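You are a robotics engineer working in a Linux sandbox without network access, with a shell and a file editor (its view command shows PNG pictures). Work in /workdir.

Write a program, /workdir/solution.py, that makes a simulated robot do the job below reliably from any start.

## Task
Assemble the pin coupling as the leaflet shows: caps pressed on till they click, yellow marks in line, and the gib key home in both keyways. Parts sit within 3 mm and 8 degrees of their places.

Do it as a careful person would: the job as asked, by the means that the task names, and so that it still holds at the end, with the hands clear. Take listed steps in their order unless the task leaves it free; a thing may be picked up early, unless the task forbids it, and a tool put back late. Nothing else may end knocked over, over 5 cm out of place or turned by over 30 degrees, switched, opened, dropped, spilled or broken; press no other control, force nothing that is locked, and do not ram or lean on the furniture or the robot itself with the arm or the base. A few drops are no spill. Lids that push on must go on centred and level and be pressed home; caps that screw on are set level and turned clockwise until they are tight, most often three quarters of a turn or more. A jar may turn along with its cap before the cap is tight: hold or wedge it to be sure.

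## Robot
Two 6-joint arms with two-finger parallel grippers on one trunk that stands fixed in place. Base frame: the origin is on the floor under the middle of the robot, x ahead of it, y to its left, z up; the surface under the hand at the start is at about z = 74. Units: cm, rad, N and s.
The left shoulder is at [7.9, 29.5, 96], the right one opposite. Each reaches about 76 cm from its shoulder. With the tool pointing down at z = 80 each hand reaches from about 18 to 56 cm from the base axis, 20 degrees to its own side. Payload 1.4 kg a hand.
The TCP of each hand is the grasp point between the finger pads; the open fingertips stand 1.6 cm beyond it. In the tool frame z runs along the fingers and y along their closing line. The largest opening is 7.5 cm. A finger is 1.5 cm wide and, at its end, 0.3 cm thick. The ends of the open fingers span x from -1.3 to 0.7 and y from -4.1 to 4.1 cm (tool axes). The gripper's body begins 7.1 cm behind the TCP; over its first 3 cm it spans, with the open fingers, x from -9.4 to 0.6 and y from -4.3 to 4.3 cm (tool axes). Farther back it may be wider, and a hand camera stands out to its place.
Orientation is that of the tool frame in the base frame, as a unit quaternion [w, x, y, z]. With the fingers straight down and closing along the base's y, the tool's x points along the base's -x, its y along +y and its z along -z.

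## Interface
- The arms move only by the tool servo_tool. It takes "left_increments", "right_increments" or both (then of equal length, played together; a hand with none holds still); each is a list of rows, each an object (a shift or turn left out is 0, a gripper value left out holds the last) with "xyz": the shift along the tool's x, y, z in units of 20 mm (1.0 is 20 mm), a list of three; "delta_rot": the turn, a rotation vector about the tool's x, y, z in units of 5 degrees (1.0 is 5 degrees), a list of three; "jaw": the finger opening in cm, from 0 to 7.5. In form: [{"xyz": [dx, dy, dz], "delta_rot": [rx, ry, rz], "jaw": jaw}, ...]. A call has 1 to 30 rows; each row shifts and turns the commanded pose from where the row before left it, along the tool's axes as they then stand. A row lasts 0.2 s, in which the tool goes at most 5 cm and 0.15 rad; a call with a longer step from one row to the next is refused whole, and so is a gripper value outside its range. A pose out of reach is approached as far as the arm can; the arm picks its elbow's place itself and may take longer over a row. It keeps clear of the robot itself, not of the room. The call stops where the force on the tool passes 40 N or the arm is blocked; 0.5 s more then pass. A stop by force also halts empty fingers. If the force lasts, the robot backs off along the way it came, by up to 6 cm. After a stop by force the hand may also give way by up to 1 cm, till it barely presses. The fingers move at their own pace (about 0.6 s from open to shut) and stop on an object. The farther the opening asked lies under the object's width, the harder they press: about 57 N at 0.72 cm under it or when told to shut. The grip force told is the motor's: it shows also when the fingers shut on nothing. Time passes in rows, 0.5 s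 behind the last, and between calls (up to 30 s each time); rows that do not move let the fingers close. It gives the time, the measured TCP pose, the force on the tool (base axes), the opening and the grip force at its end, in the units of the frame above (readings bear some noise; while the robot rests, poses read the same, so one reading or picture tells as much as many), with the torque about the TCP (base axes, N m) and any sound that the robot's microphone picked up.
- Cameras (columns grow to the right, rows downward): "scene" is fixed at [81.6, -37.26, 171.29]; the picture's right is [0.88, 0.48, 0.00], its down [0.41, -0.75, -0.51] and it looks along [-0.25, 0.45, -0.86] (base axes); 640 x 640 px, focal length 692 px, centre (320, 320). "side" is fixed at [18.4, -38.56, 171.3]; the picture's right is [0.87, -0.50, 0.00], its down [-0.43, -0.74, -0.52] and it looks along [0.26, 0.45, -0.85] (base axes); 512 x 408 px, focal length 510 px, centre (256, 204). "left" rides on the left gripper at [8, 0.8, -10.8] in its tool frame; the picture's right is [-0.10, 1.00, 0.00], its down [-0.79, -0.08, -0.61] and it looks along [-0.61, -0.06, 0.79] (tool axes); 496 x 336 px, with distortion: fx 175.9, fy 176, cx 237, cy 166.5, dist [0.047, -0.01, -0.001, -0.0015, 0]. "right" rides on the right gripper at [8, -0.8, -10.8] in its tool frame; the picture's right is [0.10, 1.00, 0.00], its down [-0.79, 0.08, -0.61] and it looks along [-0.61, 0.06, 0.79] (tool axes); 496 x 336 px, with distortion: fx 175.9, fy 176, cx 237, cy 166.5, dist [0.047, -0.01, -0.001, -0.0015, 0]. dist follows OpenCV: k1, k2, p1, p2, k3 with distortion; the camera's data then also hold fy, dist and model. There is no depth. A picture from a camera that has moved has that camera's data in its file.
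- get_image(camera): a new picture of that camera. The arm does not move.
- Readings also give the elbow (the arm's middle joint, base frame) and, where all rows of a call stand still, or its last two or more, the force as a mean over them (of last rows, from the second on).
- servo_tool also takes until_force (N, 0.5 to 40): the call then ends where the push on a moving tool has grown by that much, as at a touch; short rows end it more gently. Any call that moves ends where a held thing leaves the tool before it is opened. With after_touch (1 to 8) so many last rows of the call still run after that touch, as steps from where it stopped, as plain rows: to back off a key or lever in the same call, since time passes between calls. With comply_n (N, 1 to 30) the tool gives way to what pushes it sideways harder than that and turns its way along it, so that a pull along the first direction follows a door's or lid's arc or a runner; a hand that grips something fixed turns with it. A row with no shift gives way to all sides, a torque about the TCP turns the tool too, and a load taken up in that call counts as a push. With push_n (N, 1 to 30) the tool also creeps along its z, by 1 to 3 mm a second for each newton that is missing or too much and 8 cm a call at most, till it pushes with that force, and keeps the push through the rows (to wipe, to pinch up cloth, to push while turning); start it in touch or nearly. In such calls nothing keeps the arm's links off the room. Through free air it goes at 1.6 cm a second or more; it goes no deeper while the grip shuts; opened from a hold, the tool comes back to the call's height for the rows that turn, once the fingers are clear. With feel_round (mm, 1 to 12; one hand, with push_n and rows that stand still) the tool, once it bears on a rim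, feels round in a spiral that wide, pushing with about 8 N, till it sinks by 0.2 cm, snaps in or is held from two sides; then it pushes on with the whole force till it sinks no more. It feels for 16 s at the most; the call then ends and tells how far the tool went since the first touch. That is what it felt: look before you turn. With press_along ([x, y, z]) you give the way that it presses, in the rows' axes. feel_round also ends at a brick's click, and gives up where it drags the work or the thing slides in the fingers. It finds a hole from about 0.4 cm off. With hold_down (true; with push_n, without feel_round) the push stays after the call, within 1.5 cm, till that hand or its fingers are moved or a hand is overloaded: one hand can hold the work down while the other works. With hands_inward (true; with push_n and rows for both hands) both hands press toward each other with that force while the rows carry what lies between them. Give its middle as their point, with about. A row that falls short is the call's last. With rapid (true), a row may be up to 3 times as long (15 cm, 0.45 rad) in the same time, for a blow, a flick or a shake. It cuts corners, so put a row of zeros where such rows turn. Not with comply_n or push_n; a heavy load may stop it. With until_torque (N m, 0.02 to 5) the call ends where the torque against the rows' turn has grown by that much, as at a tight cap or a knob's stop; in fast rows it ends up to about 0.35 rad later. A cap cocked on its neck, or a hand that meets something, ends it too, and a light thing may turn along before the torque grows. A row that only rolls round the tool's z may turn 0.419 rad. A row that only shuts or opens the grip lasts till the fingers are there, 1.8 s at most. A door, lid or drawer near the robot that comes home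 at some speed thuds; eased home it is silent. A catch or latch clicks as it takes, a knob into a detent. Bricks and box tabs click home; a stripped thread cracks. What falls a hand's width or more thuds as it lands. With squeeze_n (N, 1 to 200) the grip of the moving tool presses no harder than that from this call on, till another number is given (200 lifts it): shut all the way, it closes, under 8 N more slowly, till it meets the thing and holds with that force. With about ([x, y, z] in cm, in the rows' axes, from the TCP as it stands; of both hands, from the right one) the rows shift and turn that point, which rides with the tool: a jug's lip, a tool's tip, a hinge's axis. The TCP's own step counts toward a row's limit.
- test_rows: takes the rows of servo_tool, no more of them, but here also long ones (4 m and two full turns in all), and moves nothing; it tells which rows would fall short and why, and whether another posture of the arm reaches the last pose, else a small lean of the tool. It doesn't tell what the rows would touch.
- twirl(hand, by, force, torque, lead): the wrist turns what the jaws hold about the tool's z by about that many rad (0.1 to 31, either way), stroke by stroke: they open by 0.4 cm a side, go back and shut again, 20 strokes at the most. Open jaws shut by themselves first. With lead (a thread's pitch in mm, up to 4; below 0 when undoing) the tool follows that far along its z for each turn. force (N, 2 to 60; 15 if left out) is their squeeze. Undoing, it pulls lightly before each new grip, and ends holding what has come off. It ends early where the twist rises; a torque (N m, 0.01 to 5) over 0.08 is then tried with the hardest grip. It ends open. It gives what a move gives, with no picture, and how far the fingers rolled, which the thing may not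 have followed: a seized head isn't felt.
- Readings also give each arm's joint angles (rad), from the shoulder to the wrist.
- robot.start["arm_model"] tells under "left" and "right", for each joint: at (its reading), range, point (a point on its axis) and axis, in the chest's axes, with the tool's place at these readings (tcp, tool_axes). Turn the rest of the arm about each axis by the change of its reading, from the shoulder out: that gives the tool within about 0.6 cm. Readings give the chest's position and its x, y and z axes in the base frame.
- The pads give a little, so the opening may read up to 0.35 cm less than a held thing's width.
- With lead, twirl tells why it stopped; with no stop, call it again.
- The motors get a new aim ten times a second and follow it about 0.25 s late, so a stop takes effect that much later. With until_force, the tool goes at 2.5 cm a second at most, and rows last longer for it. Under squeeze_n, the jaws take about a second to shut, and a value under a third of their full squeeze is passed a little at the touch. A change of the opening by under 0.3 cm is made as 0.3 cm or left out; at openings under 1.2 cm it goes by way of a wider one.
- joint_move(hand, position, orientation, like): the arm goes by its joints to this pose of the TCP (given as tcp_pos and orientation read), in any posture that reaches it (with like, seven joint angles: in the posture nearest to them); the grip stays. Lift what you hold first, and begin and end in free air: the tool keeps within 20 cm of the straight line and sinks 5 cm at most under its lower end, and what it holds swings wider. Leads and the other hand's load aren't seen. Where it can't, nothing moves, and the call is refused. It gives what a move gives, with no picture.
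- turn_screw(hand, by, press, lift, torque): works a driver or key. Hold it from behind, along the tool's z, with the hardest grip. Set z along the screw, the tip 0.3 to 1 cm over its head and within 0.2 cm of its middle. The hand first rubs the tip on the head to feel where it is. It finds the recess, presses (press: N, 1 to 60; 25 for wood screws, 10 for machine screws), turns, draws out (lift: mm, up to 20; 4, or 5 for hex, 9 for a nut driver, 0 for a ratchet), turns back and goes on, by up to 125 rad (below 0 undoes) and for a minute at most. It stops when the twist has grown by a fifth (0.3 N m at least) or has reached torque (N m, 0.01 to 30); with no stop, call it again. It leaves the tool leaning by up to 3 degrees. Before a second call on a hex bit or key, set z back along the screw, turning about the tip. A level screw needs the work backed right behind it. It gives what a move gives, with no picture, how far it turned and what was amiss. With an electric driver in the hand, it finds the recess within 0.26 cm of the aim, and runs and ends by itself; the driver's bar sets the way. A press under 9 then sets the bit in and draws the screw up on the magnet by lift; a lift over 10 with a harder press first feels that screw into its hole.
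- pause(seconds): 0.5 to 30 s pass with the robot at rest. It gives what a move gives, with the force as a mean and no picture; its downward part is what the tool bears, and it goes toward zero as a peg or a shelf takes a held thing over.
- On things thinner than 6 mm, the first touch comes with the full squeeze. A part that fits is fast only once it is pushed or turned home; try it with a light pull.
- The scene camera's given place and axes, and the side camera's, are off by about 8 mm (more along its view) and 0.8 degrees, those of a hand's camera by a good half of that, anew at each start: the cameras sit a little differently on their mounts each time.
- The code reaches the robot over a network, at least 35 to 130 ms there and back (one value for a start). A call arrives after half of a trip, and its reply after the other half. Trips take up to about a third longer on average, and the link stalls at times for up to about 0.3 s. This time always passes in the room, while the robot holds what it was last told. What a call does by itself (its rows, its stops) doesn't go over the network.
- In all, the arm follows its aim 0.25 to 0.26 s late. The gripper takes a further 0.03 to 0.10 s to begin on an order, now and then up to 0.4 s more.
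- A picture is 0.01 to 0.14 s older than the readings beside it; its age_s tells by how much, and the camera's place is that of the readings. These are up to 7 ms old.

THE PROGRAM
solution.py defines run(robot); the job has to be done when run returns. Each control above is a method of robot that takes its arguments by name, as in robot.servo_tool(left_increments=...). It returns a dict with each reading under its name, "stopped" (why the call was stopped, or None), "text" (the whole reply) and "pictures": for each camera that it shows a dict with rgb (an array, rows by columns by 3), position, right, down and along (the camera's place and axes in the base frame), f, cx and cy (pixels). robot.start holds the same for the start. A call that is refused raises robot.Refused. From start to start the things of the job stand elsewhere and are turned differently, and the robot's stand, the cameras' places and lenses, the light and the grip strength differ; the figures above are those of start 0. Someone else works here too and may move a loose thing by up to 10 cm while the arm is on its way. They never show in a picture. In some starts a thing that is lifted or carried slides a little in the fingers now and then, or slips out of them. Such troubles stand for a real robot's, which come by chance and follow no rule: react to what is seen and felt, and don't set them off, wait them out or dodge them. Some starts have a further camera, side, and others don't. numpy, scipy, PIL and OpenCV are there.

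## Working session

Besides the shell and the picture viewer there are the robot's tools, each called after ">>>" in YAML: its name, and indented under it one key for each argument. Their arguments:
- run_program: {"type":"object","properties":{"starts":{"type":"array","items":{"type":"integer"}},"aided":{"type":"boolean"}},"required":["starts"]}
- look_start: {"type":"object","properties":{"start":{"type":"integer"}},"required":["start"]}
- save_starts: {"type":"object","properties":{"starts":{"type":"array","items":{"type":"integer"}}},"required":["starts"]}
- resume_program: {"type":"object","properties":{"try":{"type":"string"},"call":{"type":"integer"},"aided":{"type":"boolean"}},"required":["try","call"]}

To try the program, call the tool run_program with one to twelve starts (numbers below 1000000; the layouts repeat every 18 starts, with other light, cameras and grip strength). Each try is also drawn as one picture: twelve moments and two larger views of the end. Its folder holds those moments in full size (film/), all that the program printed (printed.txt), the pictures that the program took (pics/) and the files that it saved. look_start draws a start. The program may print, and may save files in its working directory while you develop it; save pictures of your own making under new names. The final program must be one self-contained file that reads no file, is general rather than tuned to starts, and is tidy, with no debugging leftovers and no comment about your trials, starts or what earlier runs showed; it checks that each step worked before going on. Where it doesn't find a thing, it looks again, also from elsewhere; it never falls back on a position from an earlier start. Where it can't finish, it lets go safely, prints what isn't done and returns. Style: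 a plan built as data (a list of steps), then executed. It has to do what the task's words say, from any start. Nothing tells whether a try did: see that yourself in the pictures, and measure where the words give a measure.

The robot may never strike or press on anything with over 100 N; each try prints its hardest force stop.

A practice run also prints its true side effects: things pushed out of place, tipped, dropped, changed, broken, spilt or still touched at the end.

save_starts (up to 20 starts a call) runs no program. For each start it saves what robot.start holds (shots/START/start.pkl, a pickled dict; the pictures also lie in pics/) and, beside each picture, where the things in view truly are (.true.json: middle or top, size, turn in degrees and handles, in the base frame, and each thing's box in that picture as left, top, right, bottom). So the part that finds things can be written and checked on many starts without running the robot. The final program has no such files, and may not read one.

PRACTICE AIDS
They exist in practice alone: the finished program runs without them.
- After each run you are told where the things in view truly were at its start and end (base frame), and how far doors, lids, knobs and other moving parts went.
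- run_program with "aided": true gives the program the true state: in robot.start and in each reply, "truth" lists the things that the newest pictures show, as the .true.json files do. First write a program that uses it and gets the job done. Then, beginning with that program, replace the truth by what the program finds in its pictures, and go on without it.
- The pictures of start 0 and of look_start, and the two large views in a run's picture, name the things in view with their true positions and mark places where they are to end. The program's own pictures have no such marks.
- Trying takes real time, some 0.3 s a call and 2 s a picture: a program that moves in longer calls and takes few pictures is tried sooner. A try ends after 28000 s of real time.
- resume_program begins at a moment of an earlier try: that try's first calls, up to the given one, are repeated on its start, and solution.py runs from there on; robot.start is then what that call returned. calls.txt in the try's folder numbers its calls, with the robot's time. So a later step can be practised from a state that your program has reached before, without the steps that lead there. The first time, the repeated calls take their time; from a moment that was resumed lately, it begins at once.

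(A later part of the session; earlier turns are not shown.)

>>> run_program:
  starts: [54,55,57,58,59,60,61,62,64,66,68,69]
  aided: true

```text
start 54: the program ran to its end; ended at 920 s after 901 calls; force stops 0; side effects: none; picture: runs/011_start54/film.png
truly, at the start (base frame, cm): drive pin middle [50.2, 20.8, 76.2], turned 7.0 degrees; brass pin washer middle [46.9, 43.9, 76.2], turned -93.0 degrees; rubber buffer middle [64.2, 5.8, 74.8], turned -58.0 degrees; drive pin middle [37.8, 54.5, 76.2], turned -46.0 degrees; brass pin washer middle [46.6, 39.1, 76.2], turned -93.0 degrees; rubber buffer middle [49.4, -28.2, 74.8], turned 151.0 degrees; drive pin middle [39.2, 22.4, 76.2], turned -52.0 degrees; brass pin washer middle [46.4, 34.3, 76.2], turned -93.0 degrees; rubber buffer middle [59.6, -5.1, 74.8], turned 113.0 degrees; drive pin middle [43.5, 16.4, 76.2], turned -126.0 degrees; brass pin washer middle [46.1, 29.5, 76.2], turned -93.0 degrees; rubber buffer middle [48.1, -9.7, 74.8], turned 7.0 degrees; centring piece middle [64.9, 24.8, 75.1], turned 125.0 degrees; upper coupling half middle [64.4, -18.5, 75.7], turned 171.0 degrees; keywayed shaft middle [49.2, 57.2, 77.1], turned 2.0 degrees; gib key middle [56.8, 32.4, 76.5], turned -99.0 degrees
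truly, at the end (base frame, cm): drive pin middle [53.4, 11.4, 80.2], turned 20.0 degrees; brass pin washer middle [47.0, 43.9, 76.2], turned -93.0 degrees; rubber buffer middle [53.4, 11.5, 80.9], turned 1.0 degrees; drive pin middle [48.6, 6.6, 80.2], turned -77.0 degrees; brass pin washer middle [46.8, 39.1, 76.2], turned -93.0 degrees; rubber buffer middle [49.4, -28.2, 74.8], turned 151.0 degrees; drive pin middle [48.6, 11.4, 80.2], turned -68.0 degrees; brass pin washer middle [46.7, 34.2, 76.2], turned -6.0 degrees; rubber buffer middle [53.4, 6.7, 80.5], turned 99.0 degrees; drive pin middle [53.4, 6.6, 80.2], turned -142.0 degrees; brass pin washer middle [53.4, 11.5, 79.9], turned -77.0 degrees; rubber buffer middle [48.1, -9.7, 74.8], turned 7.0 degrees; centring piece middle [51.0, 9.0, 79.7], turned 94.0 degrees; upper coupling half middle [51.0, 9.1, 81.9], turned -90.0 degrees; keywayed shaft middle [51.0, 9.1, 83.9], turned -90.0 degrees; gib key middle [51.0, 7.7, 83.0], turned -91.0 degrees
no room to put the washer in as it is held
no room to put the washer in as it is held
no room to put the washer in as it is held
no place for the washer
no place for the washer
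no place for the washer
no place for the washer
no place for the washer
no place for the washer
no place for the washer
no place for the washer
no place for the washer
no place for the washer
no place for the washer
the right hand can't reach that far
no place for the gib key
no place for the gib key
no place for the gib key
no place for the gib key
no place for the gib key
no place for the gib key
no place for the gib key
no place for the gib key
no place for the gib key
no place for the gib key
no place for the gib key
no place for the gib key
Not done: washer 2, washer 3, washer 4, buffer 2, buffer 3, buffer 4, gib key

start 55: the program ran to its end; ended at 681 s after 545 calls; force stops 0; side effects: none; picture: runs/011_start55/film.png
truly, at the start (base frame, cm): drive pin middle [29.3, 29.2, 76.2], turned 81.0 degrees; brass pin washer middle [47.7, 34.2, 76.2], turned -102.0 degrees; rubber buffer middle [34.2, -19.5, 74.8], turned -138.0 degrees; drive pin middle [62.2, 2.9, 76.2], turned 83.0 degrees; brass pin washer middle [46.7, 29.5, 76.2], turned -102.0 degrees; rubber buffer middle [67.7, 2.7, 74.8], turned 179.0 degrees; drive pin middle [41.6, 8.7, 76.2], turned 162.0 degrees; brass pin washer middle [45.7, 24.8, 76.2], turned -102.0 degrees; rubber buffer middle [40.8, -23.4, 74.8], turned -127.0 degrees; drive pin middle [58.8, 1.7, 74.8], turned -122.0 degrees; brass pin washer middle [44.8, 20.1, 76.2], turned -102.0 degrees; rubber buffer middle [32.6, -23.8, 74.8], turned 88.0 degrees; centring piece middle [55.2, 19.8, 75.1], turned 152.0 degrees; upper coupling half middle [49.4, -13.8, 75.7], turned 68.0 degrees; keywayed shaft middle [65.5, 42.7, 77.1], turned -138.0 degrees; gib key middle [59.9, 22.2, 76.5], turned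 -88.0 degrees
truly, at the end (base frame, cm): drive pin middle [29.3, 29.2, 76.2], turned 81.0 degrees; brass pin washer middle [47.7, 34.2, 76.2], turned -102.0 degrees; rubber buffer middle [34.2, -19.5, 74.8], turned -138.0 degrees; drive pin middle [53.4, 6.4, 80.2], turned 123.0 degrees; brass pin washer middle [46.7, 29.5, 76.2], turned -102.0 degrees; rubber buffer middle [53.5, 6.4, 80.9], turned -131.0 degrees; drive pin middle [41.6, 8.7, 76.2], turned 162.0 degrees; brass pin washer middle [45.7, 24.8, 76.2], turned -102.0 degrees; rubber buffer middle [40.8, -23.4, 74.8], turned -127.0 degrees; drive pin middle [58.8, 1.7, 74.8], turned -122.0 degrees; rubber buffer middle [32.6, -23.8, 74.8], turned 88.0 degrees; centring piece middle [51.0, 4.0, 79.7], turned 138.0 degrees; upper coupling half middle [51.0, 4.0, 81.9], turned -92.0 degrees; keywayed shaft middle [51.1, 4.0, 83.9], turned -94.0 degrees; gib key middle [37.7, 23.5, 76.4], turned -150.0 degrees; red retaining cap middle [34.4, -38.5, 74.5], turned -81.0 degrees
the pin isn't where it was
the pin isn't where it was
the pin isn't where it was
the pin isn't where it was
the pin isn't where it was
the pin isn't where it was
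the pin isn't where it was
the pin isn't where it was
the pin isn't where it was
the pin isn't where it was
the pin isn't where it was
the pin isn't where it was
no room to put the gib key in as it is held
the right hand can't reach that far
no place for the gib key
no place for the gib key
no place for the gib key
no place for the gib key
no place for the gib key
no place for the gib key
no place for the gib key
no place for the gib key
no place for the gib key
no place for the gib key
no place for the gib key
Not done: pin 2, pin 3, pin 4, washer 2, washer 3, washer 4, buffer 2, buffer 3, buffer 4, cap 2, cap 3, cap 4, gib key

start 57: the program ran to its end; ended at 1626 s after 1394 calls; force stops 1, the hardest at 40 N; side effects: none; picture: runs/011_start57/film.png
truly, at the start (base frame, cm): drive pin middle [43.6, 11.6, 76.2], turned 29.0 degrees; brass pin washer middle [49.5, 27.3, 76.2], turned -93.0 degrees; rubber buffer middle [34.3, -25.3, 74.8], turned -138.0 degrees; drive pin middle [34.7, 0.8, 76.2], turned 91.0 degrees; brass pin washer middle [49.2, 22.5, 76.2], turned -93.0 degrees; rubber buffer middle [54.7, -42.9, 74.8], turned -160.0 degrees; drive pin middle [68.2, 20.7, 76.2], turned 169.0 degrees; brass pin washer middle [49.0, 17.7, 76.2], turned -93.0 degrees; rubber buffer middle [48.8, -22.7, 74.8], turned -117.0 degrees; drive pin middle [39.2, -22.0, 76.2], turned -147.0 degrees; brass pin washer middle [48.7, 13.0, 76.2], turned -93.0 degrees; rubber buffer middle [33.3, -38.9, 74.8], turned 68.0 degrees; centring piece middle [66.5, 2.2, 75.1], turned 161.0 degrees; upper coupling half middle [60.6, -28.7, 75.7], turned -48.0 degrees; keywayed shaft middle [69.3, 15.5, 77.1], turned 87.0 degrees; gib key middle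 [56.1, 8.4, 76.5], turned -94.0 degrees
truly, at the end (base frame, cm): drive pin middle [48.6, -8.6, 80.2], turned -32.0 degrees; rubber buffer middle [53.3, -13.4, 80.9], turned -51.0 degrees; rubber buffer middle [48.5, -13.3, 80.5], turned -131.0 degrees; drive pin middle [48.6, -13.4, 80.2], turned 76.0 degrees; rubber buffer middle [53.4, -8.6, 80.9], turned -134.0 degrees; brass pin washer middle [49.2, 13.5, 76.1], turned -88.0 degrees; rubber buffer middle [48.6, -8.5, 80.9], turned 85.0 degrees; upper coupling half middle [51.0, -10.9, 81.9], turned -92.0 degrees; keywayed shaft middle [51.0, -10.9, 83.9], turned -91.0 degrees; gib key middle [50.9, -12.3, 83.0], turned -91.0 degrees; red retaining cap middle [48.6, -13.3, 82.3], turned -148.0 degrees; red retaining cap middle [53.4, -8.6, 82.3], turned -84.0 degrees; red retaining cap middle [53.4, -13.4, 82.3], turned -78.0 degrees; red retaining cap middle [48.6, -8.6, 82.3], turned -24.0 degrees; pin block middle [38.0, 16.0, 75.0], turned -90.0 degrees; washer rail middle [49.2, 20.0, 75.2], turned -93.0 degrees
the pin isn't where it was
the fingers missed the pin
the fingers missed the pin
no room to put the pin in as it is held
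the fingers missed the washer
the fingers missed the washer
the washer isn't where it was
the washer isn't where it was
the washer isn't where it was
the washer isn't where it was
the washer isn't where it was
the washer isn't where it was
the washer isn't where it was
the washer isn't where it was
the washer isn't where it was
the washer isn't where it was
the washer isn't where it was
the washer isn't where it was
the gib key isn't where it was
the gib key isn't where it was
the gib key isn't where it was
the gib key isn't where it was
Not done: washer 4, buffer 4

start 58: the program ran to its end; ended at 812 s after 750 calls; force stops 0; side effects: none; picture: runs/011_start58/film.png
truly, at the start (base frame, cm): drive pin middle [43.3, 7.3, 75.0], turned 130.0 degrees; brass pin washer middle [49.6, 21.8, 76.2], turned -99.0 degrees; rubber buffer middle [38.4, -45.6, 74.8], turned -146.0 degrees; drive pin middle [45.3, -13.0, 77.0], turned -85.0 degrees; brass pin washer middle [48.8, 17.1, 76.2], turned -99.0 degrees; rubber buffer middle [38.9, -52.5, 74.8], turned 26.0 degrees; drive pin middle [37.0, -5.9, 76.2], turned -26.0 degrees; brass pin washer middle [48.1, 12.3, 76.2], turned -99.0 degrees; rubber buffer middle [62.4, -12.9, 74.8], turned 121.0 degrees; drive pin middle [41.1, -5.5, 76.2], turned -58.0 degrees; brass pin washer middle [47.4, 7.6, 76.2], turned -99.0 degrees; rubber buffer middle [64.1, -36.5, 74.8], turned -54.0 degrees; centring piece middle [46.1, -3.4, 75.1], turned -41.0 degrees; upper coupling half middle [47.4, -39.2, 75.7], turned 10.0 degrees; keywayed shaft middle [64.6, 1.6, 77.1], turned 174.0 degrees; gib key middle [57.5, 12.5, 76.5], turned -90.0 degrees
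truly, at the end (base frame, cm): drive pin middle [43.3, 7.3, 75.0], turned 131.0 degrees; rubber buffer middle [48.6, -8.6, 80.9], turned -101.0 degrees; brass pin washer middle [48.8, 17.1, 76.2], turned -99.0 degrees; rubber buffer middle [38.9, -52.5, 74.8], turned 26.0 degrees; rubber buffer middle [53.4, -8.5, 80.9], turned 119.0 degrees; rubber buffer middle [53.4, -13.3, 80.9], turned -53.0 degrees; upper coupling half middle [51.1, -10.9, 81.9], turned -90.0 degrees; keywayed shaft middle [51.1, -10.8, 83.9], turned -91.0 degrees; gib key middle [51.1, -12.3, 83.0], turned -90.0 degrees; red retaining cap middle [48.6, -8.6, 82.3], turned 136.0 degrees; red retaining cap middle [53.4, -8.6, 82.3], turned -155.0 degrees; red retaining cap middle [64.1, -25.8, 74.5], turned 113.0 degrees; red retaining cap middle [53.4, -13.4, 82.3], turned 40.0 degrees; pin block middle [38.1, 13.9, 75.0], turned -88.0 degrees; washer rail middle [48.5, 14.7, 75.2], turned -99.0 degrees; shaft block middle [57.5, 19.4, 75.0], turned -90.0 degrees
the washer isn't where it was
no room to put the washer in as it is held
Not done: pin 4, washer 4, buffer 4, cap 4

start 59: the program ran to its end; ended at 761 s after 664 calls; force stops 0; side effects: none; picture: runs/011_start59/film.png
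truly, at the start (base frame, cm): drive pin middle [64.2, 13.4, 76.2], turned -71.0 degrees; brass pin washer middle [38.0, 28.2, 76.2], turned -90.0 degrees; rubber buffer middle [21.7, -3.4, 74.8], turned 32.0 degrees; drive pin middle [34.2, 6.3, 76.2], turned -21.0 degrees; brass pin washer middle [38.0, 23.4, 76.2], turned -90.0 degrees; rubber buffer middle [21.7, -41.5, 74.8], turned -23.0 degrees; drive pin middle [21.7, 20.9, 76.2], turned 27.0 degrees; brass pin washer middle [38.0, 18.6, 76.2], turned -90.0 degrees; rubber buffer middle [43.7, -32.0, 74.8], turned -60.0 degrees; drive pin middle [54.8, 30.4, 76.2], turned -124.0 degrees; brass pin washer middle [38.0, 13.8, 76.2], turned -90.0 degrees; rubber buffer middle [29.3, -11.1, 74.8], turned 101.0 degrees; centring piece middle [28.8, 5.8, 75.1], turned -173.0 degrees; upper coupling half middle [32.7, -21.5, 75.7], turned 29.0 degrees; keywayed shaft middle [49.5, -0.4, 77.1], turned -6.0 degrees; gib key middle [45.8, 14.0, 76.5], turned -88.0 degrees
truly, at the end (base frame, cm): drive pin middle [43.4, -8.4, 80.2], turned -87.0 degrees; brass pin washer middle [38.6, -3.6, 79.9], turned -150.0 degrees; rubber buffer middle [43.4, -8.4, 80.9], turned -75.0 degrees; drive pin middle [43.4, -3.6, 80.2], turned -50.0 degrees; brass pin washer middle [43.4, -8.4, 79.9], turned -121.0 degrees; rubber buffer middle [21.7, -41.5, 74.8], turned -23.0 degrees; brass pin washer middle [43.4, -3.6, 79.9], turned -164.0 degrees; rubber buffer middle [38.6, -3.6, 80.9], turned 0.0 degrees; drive pin middle [38.6, -3.6, 80.2], turned -168.0 degrees; brass pin washer middle [38.0, 13.8, 76.2], turned -90.0 degrees; rubber buffer middle [43.4, -3.6, 80.9], turned 71.0 degrees; centring piece middle [41.0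, -6.0, 79.7], turned 96.0 degrees; upper coupling half middle [41.0, -6.0, 81.9], turned -90.0 degrees; keywayed shaft middle [41.0, -6.0, 83.9], turned -91.0 degrees; gib key middle [41.0, -7.4, 83.0], turned -90.0 degrees; red retaining cap middle [38.6, -3.6, 82.3], turned -158.0 degrees
the pin isn't where it was
Not done: pin 4, washer 4, buffer 4, cap 4

start 60: the program ran to its end; ended at 1257 s after 1112 calls; force stops 0; side effects: none; picture: runs/011_start60/film.png
truly, at the start (base frame, cm): drive pin middle [69.8, 10.8, 76.2], turned -125.0 degrees; brass pin washer middle [52.2, 24.6, 76.2], turned -88.0 degrees; rubber buffer middle [41.7, -37.6, 74.8], turned 179.0 degrees; drive pin middle [49.2, 30.7, 76.2], turned 22.0 degrees; brass pin washer middle [52.3, 19.8, 76.2], turned -88.0 degrees; rubber buffer middle [46.3, -26.1, 74.8], turned 162.0 degrees; drive pin middle [42.5, 9.7, 76.2], turned 26.0 degrees; brass pin washer middle [52.5, 15.0, 76.2], turned -88.0 degrees; rubber buffer middle [38.5, -12.9, 74.8], turned -69.0 degrees; drive pin middle [40.0, -6.8, 76.2], turned -150.0 degrees; brass pin washer middle [52.6, 10.2, 76.2], turned -88.0 degrees; rubber buffer middle [54.9, -27.2, 74.8], turned -131.0 degrees; centring piece middle [50.5, 39.0, 75.1], turned -105.0 degrees; upper coupling half middle [60.9, -17.4, 75.7], turned -151.0 degrees; keywayed shaft middle [51.9, 44.7, 77.1], turned 10.0 degrees; gib key middle [63.0, 24.6, 76.5], turned -82.0 degrees
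truly, at the end (base frame, cm): drive pin middle [53.6, -3.4, 80.2], turned -142.0 degrees; brass pin washer middle [52.2, 24.6, 76.2], turned -88.0 degrees; rubber buffer middle [41.7, -37.6, 74.8], turned 179.0 degrees; drive pin middle [58.4, -3.4, 80.2], turned 5.0 degrees; brass pin washer middle [52.3, 19.8, 76.2], turned -88.0 degrees; rubber buffer middle [46.3, -26.1, 74.8], turned 162.0 degrees; drive pin middle [53.6, 1.4, 80.2], turned 23.0 degrees; brass pin washer middle [52.5, 15.0, 76.2], turned -88.0 degrees; brass pin washer middle [52.6, 10.2, 76.2], turned -88.0 degrees; rubber buffer middle [54.9, -27.2, 74.8], turned -131.0 degrees; upper coupling half middle [56.0, -1.1, 81.9], turned -91.0 degrees; keywayed shaft middle [56.0, -1.1, 83.9], turned -90.0 degrees; gib key middle [42.7, 18.3, 76.4], turned -154.0 degrees; red retaining cap middle [58.4, -3.4, 82.3], turned 34.0 degrees; red retaining cap middle [58.4, 1.4, 82.3], turned -140.0 degrees; red retaining cap middle [53.6, 1.4, 82.3], turned 96.0 degrees
the pin isn't where it was
the pin isn't where it was
the pin doesn't go in
the fingers missed the pin
the gib key isn't where it was
the right hand can't reach that far
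the gib key isn't where it was
Not done: washer 1, washer 2, washer 3, washer 4, buffer 1, buffer 2, buffer 3, buffer 4, gib key

start 61: the program ran to its end; ended at 777 s after 667 calls; force stops 1, the hardest at 40 N; side effects: none; picture: runs/011_start61/film.png
truly, at the start (base frame, cm): drive pin middle [33.1, 25.9, 76.2], turned -53.0 degrees; brass pin washer middle [48.6, 25.8, 76.2], turned -86.0 degrees; rubber buffer middle [49.6, -0.3, 74.8], turned 48.0 degrees; drive pin middle [51.7, 4.9, 76.2], turned -104.0 degrees; brass pin washer middle [48.9, 21.0, 76.2], turned -86.0 degrees; rubber buffer middle [41.1, -13.6, 74.8], turned 69.0 degrees; drive pin middle [42.3, 23.5, 76.2], turned 142.0 degrees; brass pin washer middle [49.3, 16.2, 76.2], turned -86.0 degrees; rubber buffer middle [31.8, -36.4, 74.8], turned -88.0 degrees; drive pin middle [55.8, 27.7, 76.2], turned -74.0 degrees; brass pin washer middle [49.6, 11.4, 76.2], turned -86.0 degrees; rubber buffer middle [37.6, -19.3, 74.8], turned -122.0 degrees; centring piece middle [66.5, 24.7, 75.1], turned 24.0 degrees; upper coupling half middle [54.9, -49.5, 75.7], turned -100.0 degrees; keywayed shaft middle [61.6, -12.5, 77.1], turned -31.0 degrees; gib key middle [68.6, -2.5, 76.5], turned -78.0 degrees
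truly, at the end (base frame, cm): drive pin middle [33.6, 26.6, 76.2], turned -54.0 degrees; brass pin washer middle [48.8, 26.1, 76.2], turned -86.0 degrees; rubber buffer middle [53.4, -8.6, 80.9], turned 46.0 degrees; brass pin washer middle [48.6, -8.6, 79.9], turned -118.0 degrees; rubber buffer middle [53.4, -13.4, 80.9], turned 35.0 degrees; rubber buffer middle [31.8, -36.4, 74.8], turned -88.0 degrees; drive pin middle [48.6, -8.6, 80.1], turned -119.0 degrees; rubber buffer middle [48.6, -8.6, 80.9], turned -136.0 degrees; upper coupling half middle [51.1, -11.0, 81.9], turned -90.0 degrees; keywayed shaft middle [51.0, -10.9, 83.9], turned -87.0 degrees; gib key middle [68.4, -3.2, 76.5], turned -123.0 degrees; red retaining cap middle [62.3, -39.2, 74.5], turned 19.0 degrees; red retaining cap middle [53.4, -13.4, 82.3], turned 72.0 degrees; red retaining cap middle [48.6, -8.6, 82.3], turned -166.0 degrees; red retaining cap middle [53.4, -8.6, 82.3], turned 144.0 degrees; pin block middle [38.0, 16.0, 75.0], turned -90.0 degrees
no way for the right hand
no way for the right hand
no way for the right hand
no way for the right hand
no way for the right hand
no way for the right hand
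no way for the right hand
no way for the right hand
no way for the right hand
no way for the right hand
no way for the right hand
no way for the right hand
no way for the right hand
no way for the right hand
no room to put the washer in as it is held
the fingers missed the gib key
the fingers missed the gib key
no room to put the gib key in as it is held
no place for the gib key
no place for the gib key
no place for the gib key
no place for the gib key
no place for the gib key
no place for the gib key
no place for the gib key
no place for the gib key
no place for the gib key
no place for the gib key
no place for the gib key
Not done: pin 4, washer 4, buffer 4, cap 4, gib key

start 62: the program ran to its end; ended at 1091 s after 981 calls; force stops 0; side effects: none; picture: runs/011_start62/film.png
truly, at the start (base frame, cm): drive pin middle [62.2, 22.7, 76.2], turned 61.0 degrees; brass pin washer middle [37.7, 17.3, 76.2], turned -101.0 degrees; rubber buffer middle [32.4, -36.4, 74.8], turned 95.0 degrees; drive pin middle [50.9, -10.8, 76.2], turned 90.0 degrees; brass pin washer middle [36.8, 12.6, 76.2], turned -101.0 degrees; rubber buffer middle [48.4, -32.0, 74.8], turned -106.0 degrees; drive pin middle [30.7, -10.1, 76.2], turned 142.0 degrees; brass pin washer middle [35.9, 7.9, 76.2], turned -101.0 degrees; rubber buffer middle [53.5, -27.9, 74.8], turned 19.0 degrees; drive pin middle [44.3, -21.0, 77.0], turned 12.0 degrees; brass pin washer middle [35.1, 3.1, 76.2], turned -101.0 degrees; rubber buffer middle [43.2, -38.4, 74.8], turned 16.0 degrees; centring piece middle [38.1, 23.8, 75.1], turned -169.0 degrees; upper coupling half middle [41.3, -55.8, 75.7], turned 107.0 degrees; keywayed shaft middle [43.1, 20.4, 77.1], turned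 146.0 degrees; gib key middle [49.0, 4.2, 76.5], turned -90.0 degrees
truly, at the end (base frame, cm): drive pin middle [38.6, -18.4, 80.2], turned -27.0 degrees; brass pin washer middle [37.7, 17.3, 76.2], turned -101.0 degrees; rubber buffer middle [38.6, -13.6, 80.9], turned 127.0 degrees; drive pin middle [43.4, -18.4, 80.2], turned 99.0 degrees; brass pin washer middle [43.4, -18.4, 79.9], turned -165.0 degrees; rubber buffer middle [43.4, -18.4, 80.9], turned 8.0 degrees; rubber buffer middle [38.6, -18.4, 80.5], turned 49.0 degrees; upper coupling half middle [41.0, -16.0, 81.9], turned -90.0 degrees; keywayed shaft middle [41.0, -16.0, 83.9], turned -87.0 degrees; gib key middle [49.0, 4.2, 76.5], turned -90.0 degrees; red retaining cap middle [38.6, -18.4, 82.3], turned -159.0 degrees; red retaining cap middle [43.4, -13.6, 82.3], turned 105.0 degrees; red retaining cap middle [38.6, -13.6, 82.3], turned -115.0 degrees; red retaining cap middle [43.4, -18.4, 82.3], turned -40.0 degrees; pin block middle [28.0, 11.0, 75.0], turned -90.0 degrees; washer rail middle [36.3, 10.2, 75.2], turned -101.0 degrees
the washer isn't where it was
no room to put the washer in as it is held
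no place for the washer
no place for the washer
no place for the washer
no place for the washer
no place for the washer
no place for the washer
no place for the washer
no place for the washer
no place for the washer
no place for the washer
no place for the washer
no place for the washer
no place for the washer
the buffer isn't where it was
the shaft isn't where it was
Not done: washer 4, buffer 4, gib key

start 64: the program ran to its end; ended at 1407 s after 1317 calls; force stops 1, the hardest at 46 N; side effects: none; picture: runs/011_start64/film.png
truly, at the start (base frame, cm): drive pin middle [50.6, 8.3, 76.2], turned 64.0 degrees; brass pin washer middle [45.5, 36.8, 76.2], turned -92.0 degrees; rubber buffer middle [66.3, 9.1, 74.8], turned 34.0 degrees; drive pin middle [36.0, 7.7, 76.2], turned 38.0 degrees; brass pin washer middle [45.3, 32.0, 76.2], turned -92.0 degrees; rubber buffer middle [45.8, -42.0, 74.8], turned 7.0 degrees; drive pin middle [31.4, 21.8, 76.2], turned 22.0 degrees; brass pin washer middle [45.1, 27.2, 76.2], turned -92.0 degrees; rubber buffer middle [40.2, 4.5, 74.8], turned -70.0 degrees; drive pin middle [56.3, 39.3, 76.2], turned 107.0 degrees; brass pin washer middle [44.9, 22.4, 76.2], turned -92.0 degrees; rubber buffer middle [49.9, -20.4, 74.8], turned 32.0 degrees; centring piece middle [60.3, 19.6, 75.4], turned 46.0 degrees; upper coupling half middle [63.9, -14.8, 75.7], turned -17.0 degrees; keywayed shaft middle [53.0, 32.4, 77.1], turned -169.0 degrees; gib key middle [65.6, 17.4, 76.5], turned -67.0 degrees
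truly, at the end (base frame, cm): rubber buffer middle [48.6, 1.4, 80.9], turned 22.0 degrees; rubber buffer middle [48.6, -3.4, 80.9], turned 56.0 degrees; rubber buffer middle [53.4, 1.4, 80.9], turned -83.0 degrees; rubber buffer middle [53.4, -3.4, 80.9], turned 17.0 degrees; centring piece middle [51.0, -1.0, 79.7], turned 135.0 degrees; upper coupling half middle [51.0, -1.0, 81.9], turned -91.0 degrees; keywayed shaft middle [51.0, -1.0, 83.9], turned -95.0 degrees; gib key middle [37.1, 22.6, 76.5], turned -124.0 degrees; red retaining cap middle [53.4, 1.4, 82.3], turned 94.0 degrees; red retaining cap middle [48.6, -3.3, 82.4], turned 79.0 degrees; red retaining cap middle [53.4, -3.4, 82.3], turned -100.0 degrees; red retaining cap middle [48.6, 1.4, 82.3], turned 117.0 degrees; pin block middle [37.6, 25.5, 75.0], turned -91.0 degrees; washer rail middle [45.2, 29.7, 75.2], turned -92.0 degrees; shaft block middle [63.0, 23.6, 75.0], turned -67.0 degrees
the fingers missed the centring piece
the pin isn't where it was
the washer isn't where it was
the washer isn't where it was
no room to put the washer in as it is held
no place for the washer
no place for the washer
no place for the washer
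no place for the washer
no place for the washer
no place for the washer
no place for the washer
no place for the washer
no place for the washer
no place for the washer
no place for the washer
no place for the washer
no place for the washer
the cap hasn't stayed in its place
no room to put the gib key in as it is held
no room to put the gib key in as it is held
no room to put the gib key in as it is held
the right hand can't reach that far
no place for the gib key
no place for the gib key
no place for the gib key
no place for the gib key
no place for the gib key
no place for the gib key
no place for the gib key
no place for the gib key
no place for the gib key
Not done: washer 4, gib key

start 66: the program ran to its end; ended at 921 s after 920 calls; force stops 0; side effects: none; picture: runs/011_start66/film.png
truly, at the start (base frame, cm): drive pin middle [76.8, 31.0, 76.2], turned 168.0 degrees; brass pin washer middle [50.1, 40.4, 76.2], turned -110.0 degrees; rubber buffer middle [43.6, 12.3, 74.8], turned -34.0 degrees; drive pin middle [59.3, 43.9, 76.2], turned -102.0 degrees; brass pin washer middle [48.4, 35.9, 76.2], turned -110.0 degrees; rubber buffer middle [39.9, -32.1, 74.8], turned -178.0 degrees; drive pin middle [41.2, 17.2, 76.2], turned -152.0 degrees; brass pin washer middle [46.8, 31.3, 76.2], turned -110.0 degrees; rubber buffer middle [59.0, -15.8, 74.8], turned -102.0 degrees; drive pin middle [32.2, 34.2, 76.2], turned -57.0 degrees; brass pin washer middle [45.2, 26.8, 76.2], turned -110.0 degrees; rubber buffer middle [40.2, 5.9, 74.8], turned 44.0 degrees; centring piece middle [52.7, 11.3, 75.4], turned -170.0 degrees; upper coupling half middle [47.9, -22.1, 75.7], turned 140.0 degrees; keywayed shaft middle [49.7, 51.2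, 77.1], turned 92.0 degrees; gib key middle [62.7, 16.3, 76.5], turned -90.0 degrees
truly, at the end (base frame, cm): drive pin middle [53.4, 1.6, 80.2], turned 137.0 degrees; rubber buffer middle [53.4, 6.4, 80.9], turned -3.0 degrees; rubber buffer middle [48.6, 1.6, 80.9], turned -152.0 degrees; drive pin middle [53.4, 6.4, 80.2], turned -136.0 degrees; rubber buffer middle [48.6, 6.4, 80.9], turned -101.0 degrees; drive pin middle [48.6, 6.4, 80.2], turned -106.0 degrees; rubber buffer middle [53.4, 1.5, 80.9], turned 52.0 degrees; centring piece middle [51.0, 4.0, 79.7], turned -106.0 degrees; upper coupling half middle [51.0, 4.0, 81.9], turned -90.0 degrees; keywayed shaft middle [51.0, 3.9, 83.9], turned -90.0 degrees; gib key middle [52.1, -15.1, 74.3], turned -96.0 degrees; red retaining cap middle [53.4, 1.6, 82.3], turned -10.0 degrees; red retaining cap middle [53.4, 6.4, 82.3], turned -95.0 degrees; red retaining cap middle [48.6, 1.6, 82.3], turned 128.0 degrees; red retaining cap middle [48.6, 6.4, 82.3], turned -174.0 degrees; pin block middle [38.0, 31.0, 75.0], turned -90.0 degrees
no room to put the centring piece in as it is held
the pin isn't where it was
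the pin isn't where it was
the right hand can't reach that far
no place for the gib key
no place for the gib key
no place for the gib key
no place for the gib key
no place for the gib key
no place for the gib key
no place for the gib key
no place for the gib key
no place for the gib key
no place for the gib key
no place for the gib key
no place for the gib key
Not done: gib key

start 68: the program ran to its end; ended at 1080 s after 939 calls; force stops 0; side effects: none; picture: runs/011_start68/film.png
truly, at the start (base frame, cm): drive pin middle [31.3, 25.2, 76.2], turned 124.0 degrees; brass pin washer middle [48.6, 33.0, 76.2], turned -90.0 degrees; rubber buffer middle [51.2, -50.7, 74.8], turned 126.0 degrees; drive pin middle [40.1, 7.8, 76.2], turned 49.0 degrees; brass pin washer middle [48.6, 28.2, 76.2], turned -90.0 degrees; rubber buffer middle [67.4, -17.8, 74.8], turned 104.0 degrees; drive pin middle [33.9, 3.9, 76.2], turned -81.0 degrees; brass pin washer middle [48.6, 23.4, 76.2], turned -90.0 degrees; rubber buffer middle [40.4, -14.3, 74.8], turned 105.0 degrees; drive pin middle [38.5, -9.8, 76.2], turned 87.0 degrees; brass pin washer middle [48.6, 18.6, 76.2], turned -90.0 degrees; rubber buffer middle [35.1, -18.2, 74.8], turned -144.0 degrees; centring piece middle [67.3, 2.6, 75.1], turned 57.0 degrees; upper coupling half middle [54.6, -37.3, 75.7], turned 112.0 degrees; keywayed shaft middle [67.2, 20.7, 77.1], turned -177.0 degrees; gib key middle [56.5, 4.4, 76.5], turned -104.0 degrees
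truly, at the end (base frame, cm): rubber buffer middle [48.6, -8.4, 80.9], turned -176.0 degrees; rubber buffer middle [53.4, -8.4, 80.9], turned 71.0 degrees; rubber buffer middle [53.4, -3.6, 80.9], turned 104.0 degrees; rubber buffer middle [48.6, -3.6, 80.9], turned -141.0 degrees; upper coupling half middle [51.0, -6.0, 81.9], turned -90.0 degrees; keywayed shaft middle [51.0, -6.0, 83.9], turned -91.0 degrees; gib key middle [51.0, -7.4, 83.0], turned -88.0 degrees; red retaining cap middle [48.6, -8.4, 82.3], turned -143.0 degrees; red retaining cap middle [53.4, -3.6, 82.3], turned 106.0 degrees; red retaining cap middle [48.6, -3.6, 82.3], turned 60.0 degrees; red retaining cap middle [53.4, -8.4, 82.3], turned 180.0 degrees; pin block middle [38.0, 21.0, 75.0], turned -90.0 degrees; washer rail middle [48.4, 25.8, 75.2], turned -91.0 degrees; shaft block middle [58.1, 10.9, 75.0], turned -104.0 degrees
the washer doesn't go in
the buffer isn't where it was
the shaft hasn't stayed in its place
the shaft isn't where it was
The coupling is assembled.

start 69: the program ran to its end; ended at 1302 s after 1183 calls; force stops 0; side effects: cp cap2 on the floor; picture: runs/011_start69/film.png
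truly, at the start (base frame, cm): drive pin middle [32.8, 11.5, 76.2], turned 66.0 degrees; brass pin washer middle [46.2, 37.3, 76.2], turned -88.0 degrees; rubber buffer middle [53.0, -12.9, 74.8], turned 126.0 degrees; drive pin middle [71.1, 38.1, 76.2], turned 46.0 degrees; brass pin washer middle [46.4, 32.5, 76.2], turned -88.0 degrees; rubber buffer middle [36.0, 2.4, 74.8], turned 16.0 degrees; drive pin middle [35.9, 38.9, 76.2], turned -129.0 degrees; brass pin washer middle [46.5, 27.7, 76.2], turned -88.0 degrees; rubber buffer middle [54.7, -18.9, 74.8], turned -88.0 degrees; drive pin middle [55.0, 8.6, 76.2], turned 101.0 degrees; brass pin washer middle [46.7, 22.9, 76.2], turned -88.0 degrees; rubber buffer middle [36.4, -28.0, 74.8], turned 88.0 degrees; centring piece middle [31.8, 31.9, 75.1], turned -88.0 degrees; upper coupling half middle [53.4, -28.4, 75.7], turned 9.0 degrees; keywayed shaft middle [53.2, 37.0, 77.1], turned -99.0 degrees; gib key middle [68.1, 18.6, 76.5], turned -55.0 degrees
truly, at the end (base frame, cm): drive pin middle [59.4, -7.1, 74.7], turned 68.0 degrees; rubber buffer middle [53.4, 1.4, 80.9], turned 135.0 degrees; drive pin middle [48.6, -3.4, 80.2], turned 30.0 degrees; rubber buffer middle [56.9, 15.4, 75.1], turned 99.0 degrees; drive pin middle [48.6, 1.4, 80.2], turned -178.0 degrees; rubber buffer middle [48.6, -3.4, 80.9], turned 40.0 degrees; brass pin washer middle [59.3, -1.6, 74.2], turned 130.0 degrees; rubber buffer middle [48.6, 1.4, 80.9], turned 99.0 degrees; upper coupling half middle [51.1, -0.9, 81.9], turned -90.0 degrees; keywayed shaft middle [51.1, -0.9, 83.9], turned -90.0 degrees; gib key middle [51.1, -2.3, 83.1], turned -90.0 degrees; red retaining cap middle [53.4, 1.4, 82.3], turned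 -154.0 degrees; red retaining cap middle [54.3, -3.3, 79.7], turned 3.0 degrees; pin block middle [38.0, 25.9, 75.0], turned -90.0 degrees; washer rail middle [46.5, 30.1, 75.2], turned -88.0 degrees; shaft block middle [64.1, 24.2, 75.0], turned -55.0 degrees
the fingers missed the pin
the pin isn't where it was
the fingers missed the pin
the buffer hasn't stayed in its place
the cap hasn't stayed in its place
the cap hasn't stayed in its place
the cap isn't where it was
the upper half isn't where it was
the shaft isn't where it was
Not done: cap 2, cap 3, cap 4
```

```bash
cd /workdir; cat lg.py; (for n in 55 57 60 59 69 64; do python3 rp.py runs/011_start$n; done > v/rp1.txt 2>&1 &) ; (for n in 54 62 61 58 66 68; do python3 rp.py runs/011_start$n; done > v/rp2.txt 2>&1 &); for n in 54 62 64; do echo == $n; grep -B9 -m1 "no room to put the washer" runs/011_start$n/log.txt | cut -c1-190; done
```

```text
import sys,re
def lines(p):
    for l in open(p if p.endswith('.txt') else p+'/log.txt'):
        l=l.rstrip()
        l=re.sub(r"'(left|right)_mean force': \[[^]]*\],? ?|'stops so far': \d+,? ?|'stopped in row[^:]*: (\"[^\"]*\"|'[^']*'),? ?|; the commanded pose is now the measured one|np.float64| \[\] ","",l)
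        if re.search(r"STOP None F \[[^]]*\] ?\{\}",l): continue
        l=re.sub(r" +"," ",l).replace("[ ","[").replace(" ]","]")
        yield l
if __name__=='__main__':
    a,b=(int(sys.argv[2]),int(sys.argv[3])) if len(sys.argv)>3 else (0,1e9); pat=sys.argv[4] if len(sys.argv)>4 else ''
    n=0;last=None
    for l in lines(sys.argv[1]):
        m=re.match(r"\[(\d+) ",l); n=int(m[1]) if m else n
        if a<=n<=b and re.search(pat,l): print(l[:230])
== 54
[250 262s]   obs off [ 4.69 -3.22 -2.92] lean 5.4  sig [0.34 0.24 0.22] low:0.78/1 pin:0.47/0 was:0.59/0 | low:0.78/1 pin:0.46/0 was:0.58/1
[250 262s]  insert -> False {'feel': True}
[253 267s]   watch from [  1.45 -29.03   9.66] left tilt 24 head -30
[255 267s]    SLIP washer 
[255 267s]   obs off [12.45 -5.93 38.32] lean 0.4  sig [0.63 0.64 0.36] low:0.77/2 pin:0.56/1 was:0.79/0 | low:0.79/2 pin:0.30/1 was:0.36/13
[256 270s]   watch from [  2.2  -30.22   9.24] left tilt 24 head -45
[257 270s]    SLIP washer own
[258 270s]    SLIP washer 
[258 270s]   obs off [-10.52  10.41  45.79] lean 18.2  sig [1.35 0.71 1.55] low:0.79/1 pin:0.35/1 was:0.75/5 | low:0.79/2 pin:0.32/1 was:0.58/11
[258 270s]    TROUBLE no room to put the washer in as it is held
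== 62
[289 344s]   obs off [ 0.12 -0.03  0.62] lean 0.0  sig [0.22 0.14 0.24] low:0.79/2 pin:0.49/1 was:0.80/0 | low:0.67/1 pin:0.25/0 was:0.46/2
[289 344s]  judge 1.82 at [ 0.12 -0.    0.62]
[289 344s] STEP washer 4
[289 344s] PICK washer [36.51 17.75 75.98]  right tilt 25 head 50 open 3.6 cost 0.8
[292 353s]   confirm [36.54 17.66 75.98] rate 0.56 sur 0.0 sig [0.85 0.43 0.75]
[294 354s]   confirm [36.54 17.66 75.98] rate 0.59 sur 0.2 sig [0.72 0.36 0.58]
[303 360s]    STOP {'squeeze_n': 200} None F [-0.7 -1.4  0.7] [] {'left_mean force': [0.15, -0.16, -0.75], 'right_mean force': [1.47, 2.12, -0.22]}
[303 360s]  picked w 2.06 F 59.9 grip err mm/deg [ 3.72  0.    4.36 -0.   -0.23  0.57]
[305 362s] PUT washer [ 38.09 -18.05  79.69] (2.7,) pin
[305 362s]    TROUBLE no room to put the washer in as it is held
== 64
[380 437s]   watch from [-22.64 -23.34  11.  ] left tilt 24 head -1
[382 437s]   obs off [-6.03 -3.87 40.48] lean 0.8  sig [0.78 0.33 0.48] low:0.83/6 pin:0.41/0 was:0.69/1 | low:0.61/5
[385 439s]   obs off [ 1.74  1.03 36.96] lean 0.8  sig [0.76 0.2  0.46] low:0.83/2 pin:0.42/0 was:0.56/0 | low:0.63/1
[388 440s]   obs off [ 0.64  0.96 33.9 ] lean 1.1  sig [0.55 0.17 0.32] low:0.84/2 pin:0.36/0 was:0.71/0 | low:0.63/1 was:0.38/1
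[391 442s]   obs off [ 0.34  0.87 31.65] lean 1.4  sig [0.47 0.16 0.29] low:0.85/1 pin:0.38/0 was:0.71/0 | low:0.64/1 was:0.26/0
[392 444s]    STOP {'until_force': 8.0} stopped in row 7 (left hand): force F [-2.5  1.7  0.2] [] {'stopped in row 7 (left hand)': "the force on the tool changed by as much as was asked; the
[394 444s]    SLIP washer 
[394 444s]   obs off [-3.4  -2.46 28.01] lean 3.6  sig [0.99 0.45 0.61] low:0.85/1 pin:0.36/1 was:0.70/0 | low:0.62/1 was:0.44/4
[394 444s]  insert -> False {'feel': False}
[395 446s]    TROUBLE no room to put the washer in as it is held
```

```bash
cd /workdir; ls; wc -l p/*.py dev/*.py; cat v/rp1.txt v/rp2.txt | tail -20; ps aux | grep python | head
```

```text
ana.py
build.py
dev
dimfit.py
ed.py
lg.py
off.py
p
pics
plot.py
rp.py
runs
shots
solution.py
src
start0
t1.py
t10.py
t11.py
t12.py
t13.py
t14.py
t15.py
t16.py
t17.py
t18.py
t19.py
t2.py
t20.py
t21.py
t22.py
t23.py
t24.py
t25.py
t26.py
t27.py
t28.py
t29.py
t3.py
t30.py
t31.py
t32.py
t33.py
t34.py
t35.py
t36.py
t37.py
t38.py
t39.py
t4.py
t40.py
t5.py
t6.py
t7.py
t8.py
t9.py
tools.py
v
    18 p/00_head.py
    92 p/10_geo.py
    73 p/20_kin.py
   183 p/30_shape.py
   185 p/40_parts.py
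   233 p/50_view.py
   215 p/60_belief.py
   128 p/70_scene.py
   232 p/72_search.py
   127 p/74_room.py
   214 p/76_grips.py
   144 p/80_motion.py
   155 p/84_lookout.py
   278 p/88_work.py
    55 p/90_plan.py
     8 dev/goon.py
    70 dev/log.py
    23 dev/rec.py
     1 dev/short.py
    23 dev/small.py
    24 dev/survey.py
  2481 total
agent     5930  0.0  0.0   4320  2644 ?        S    17:08   0:00 grep python
```

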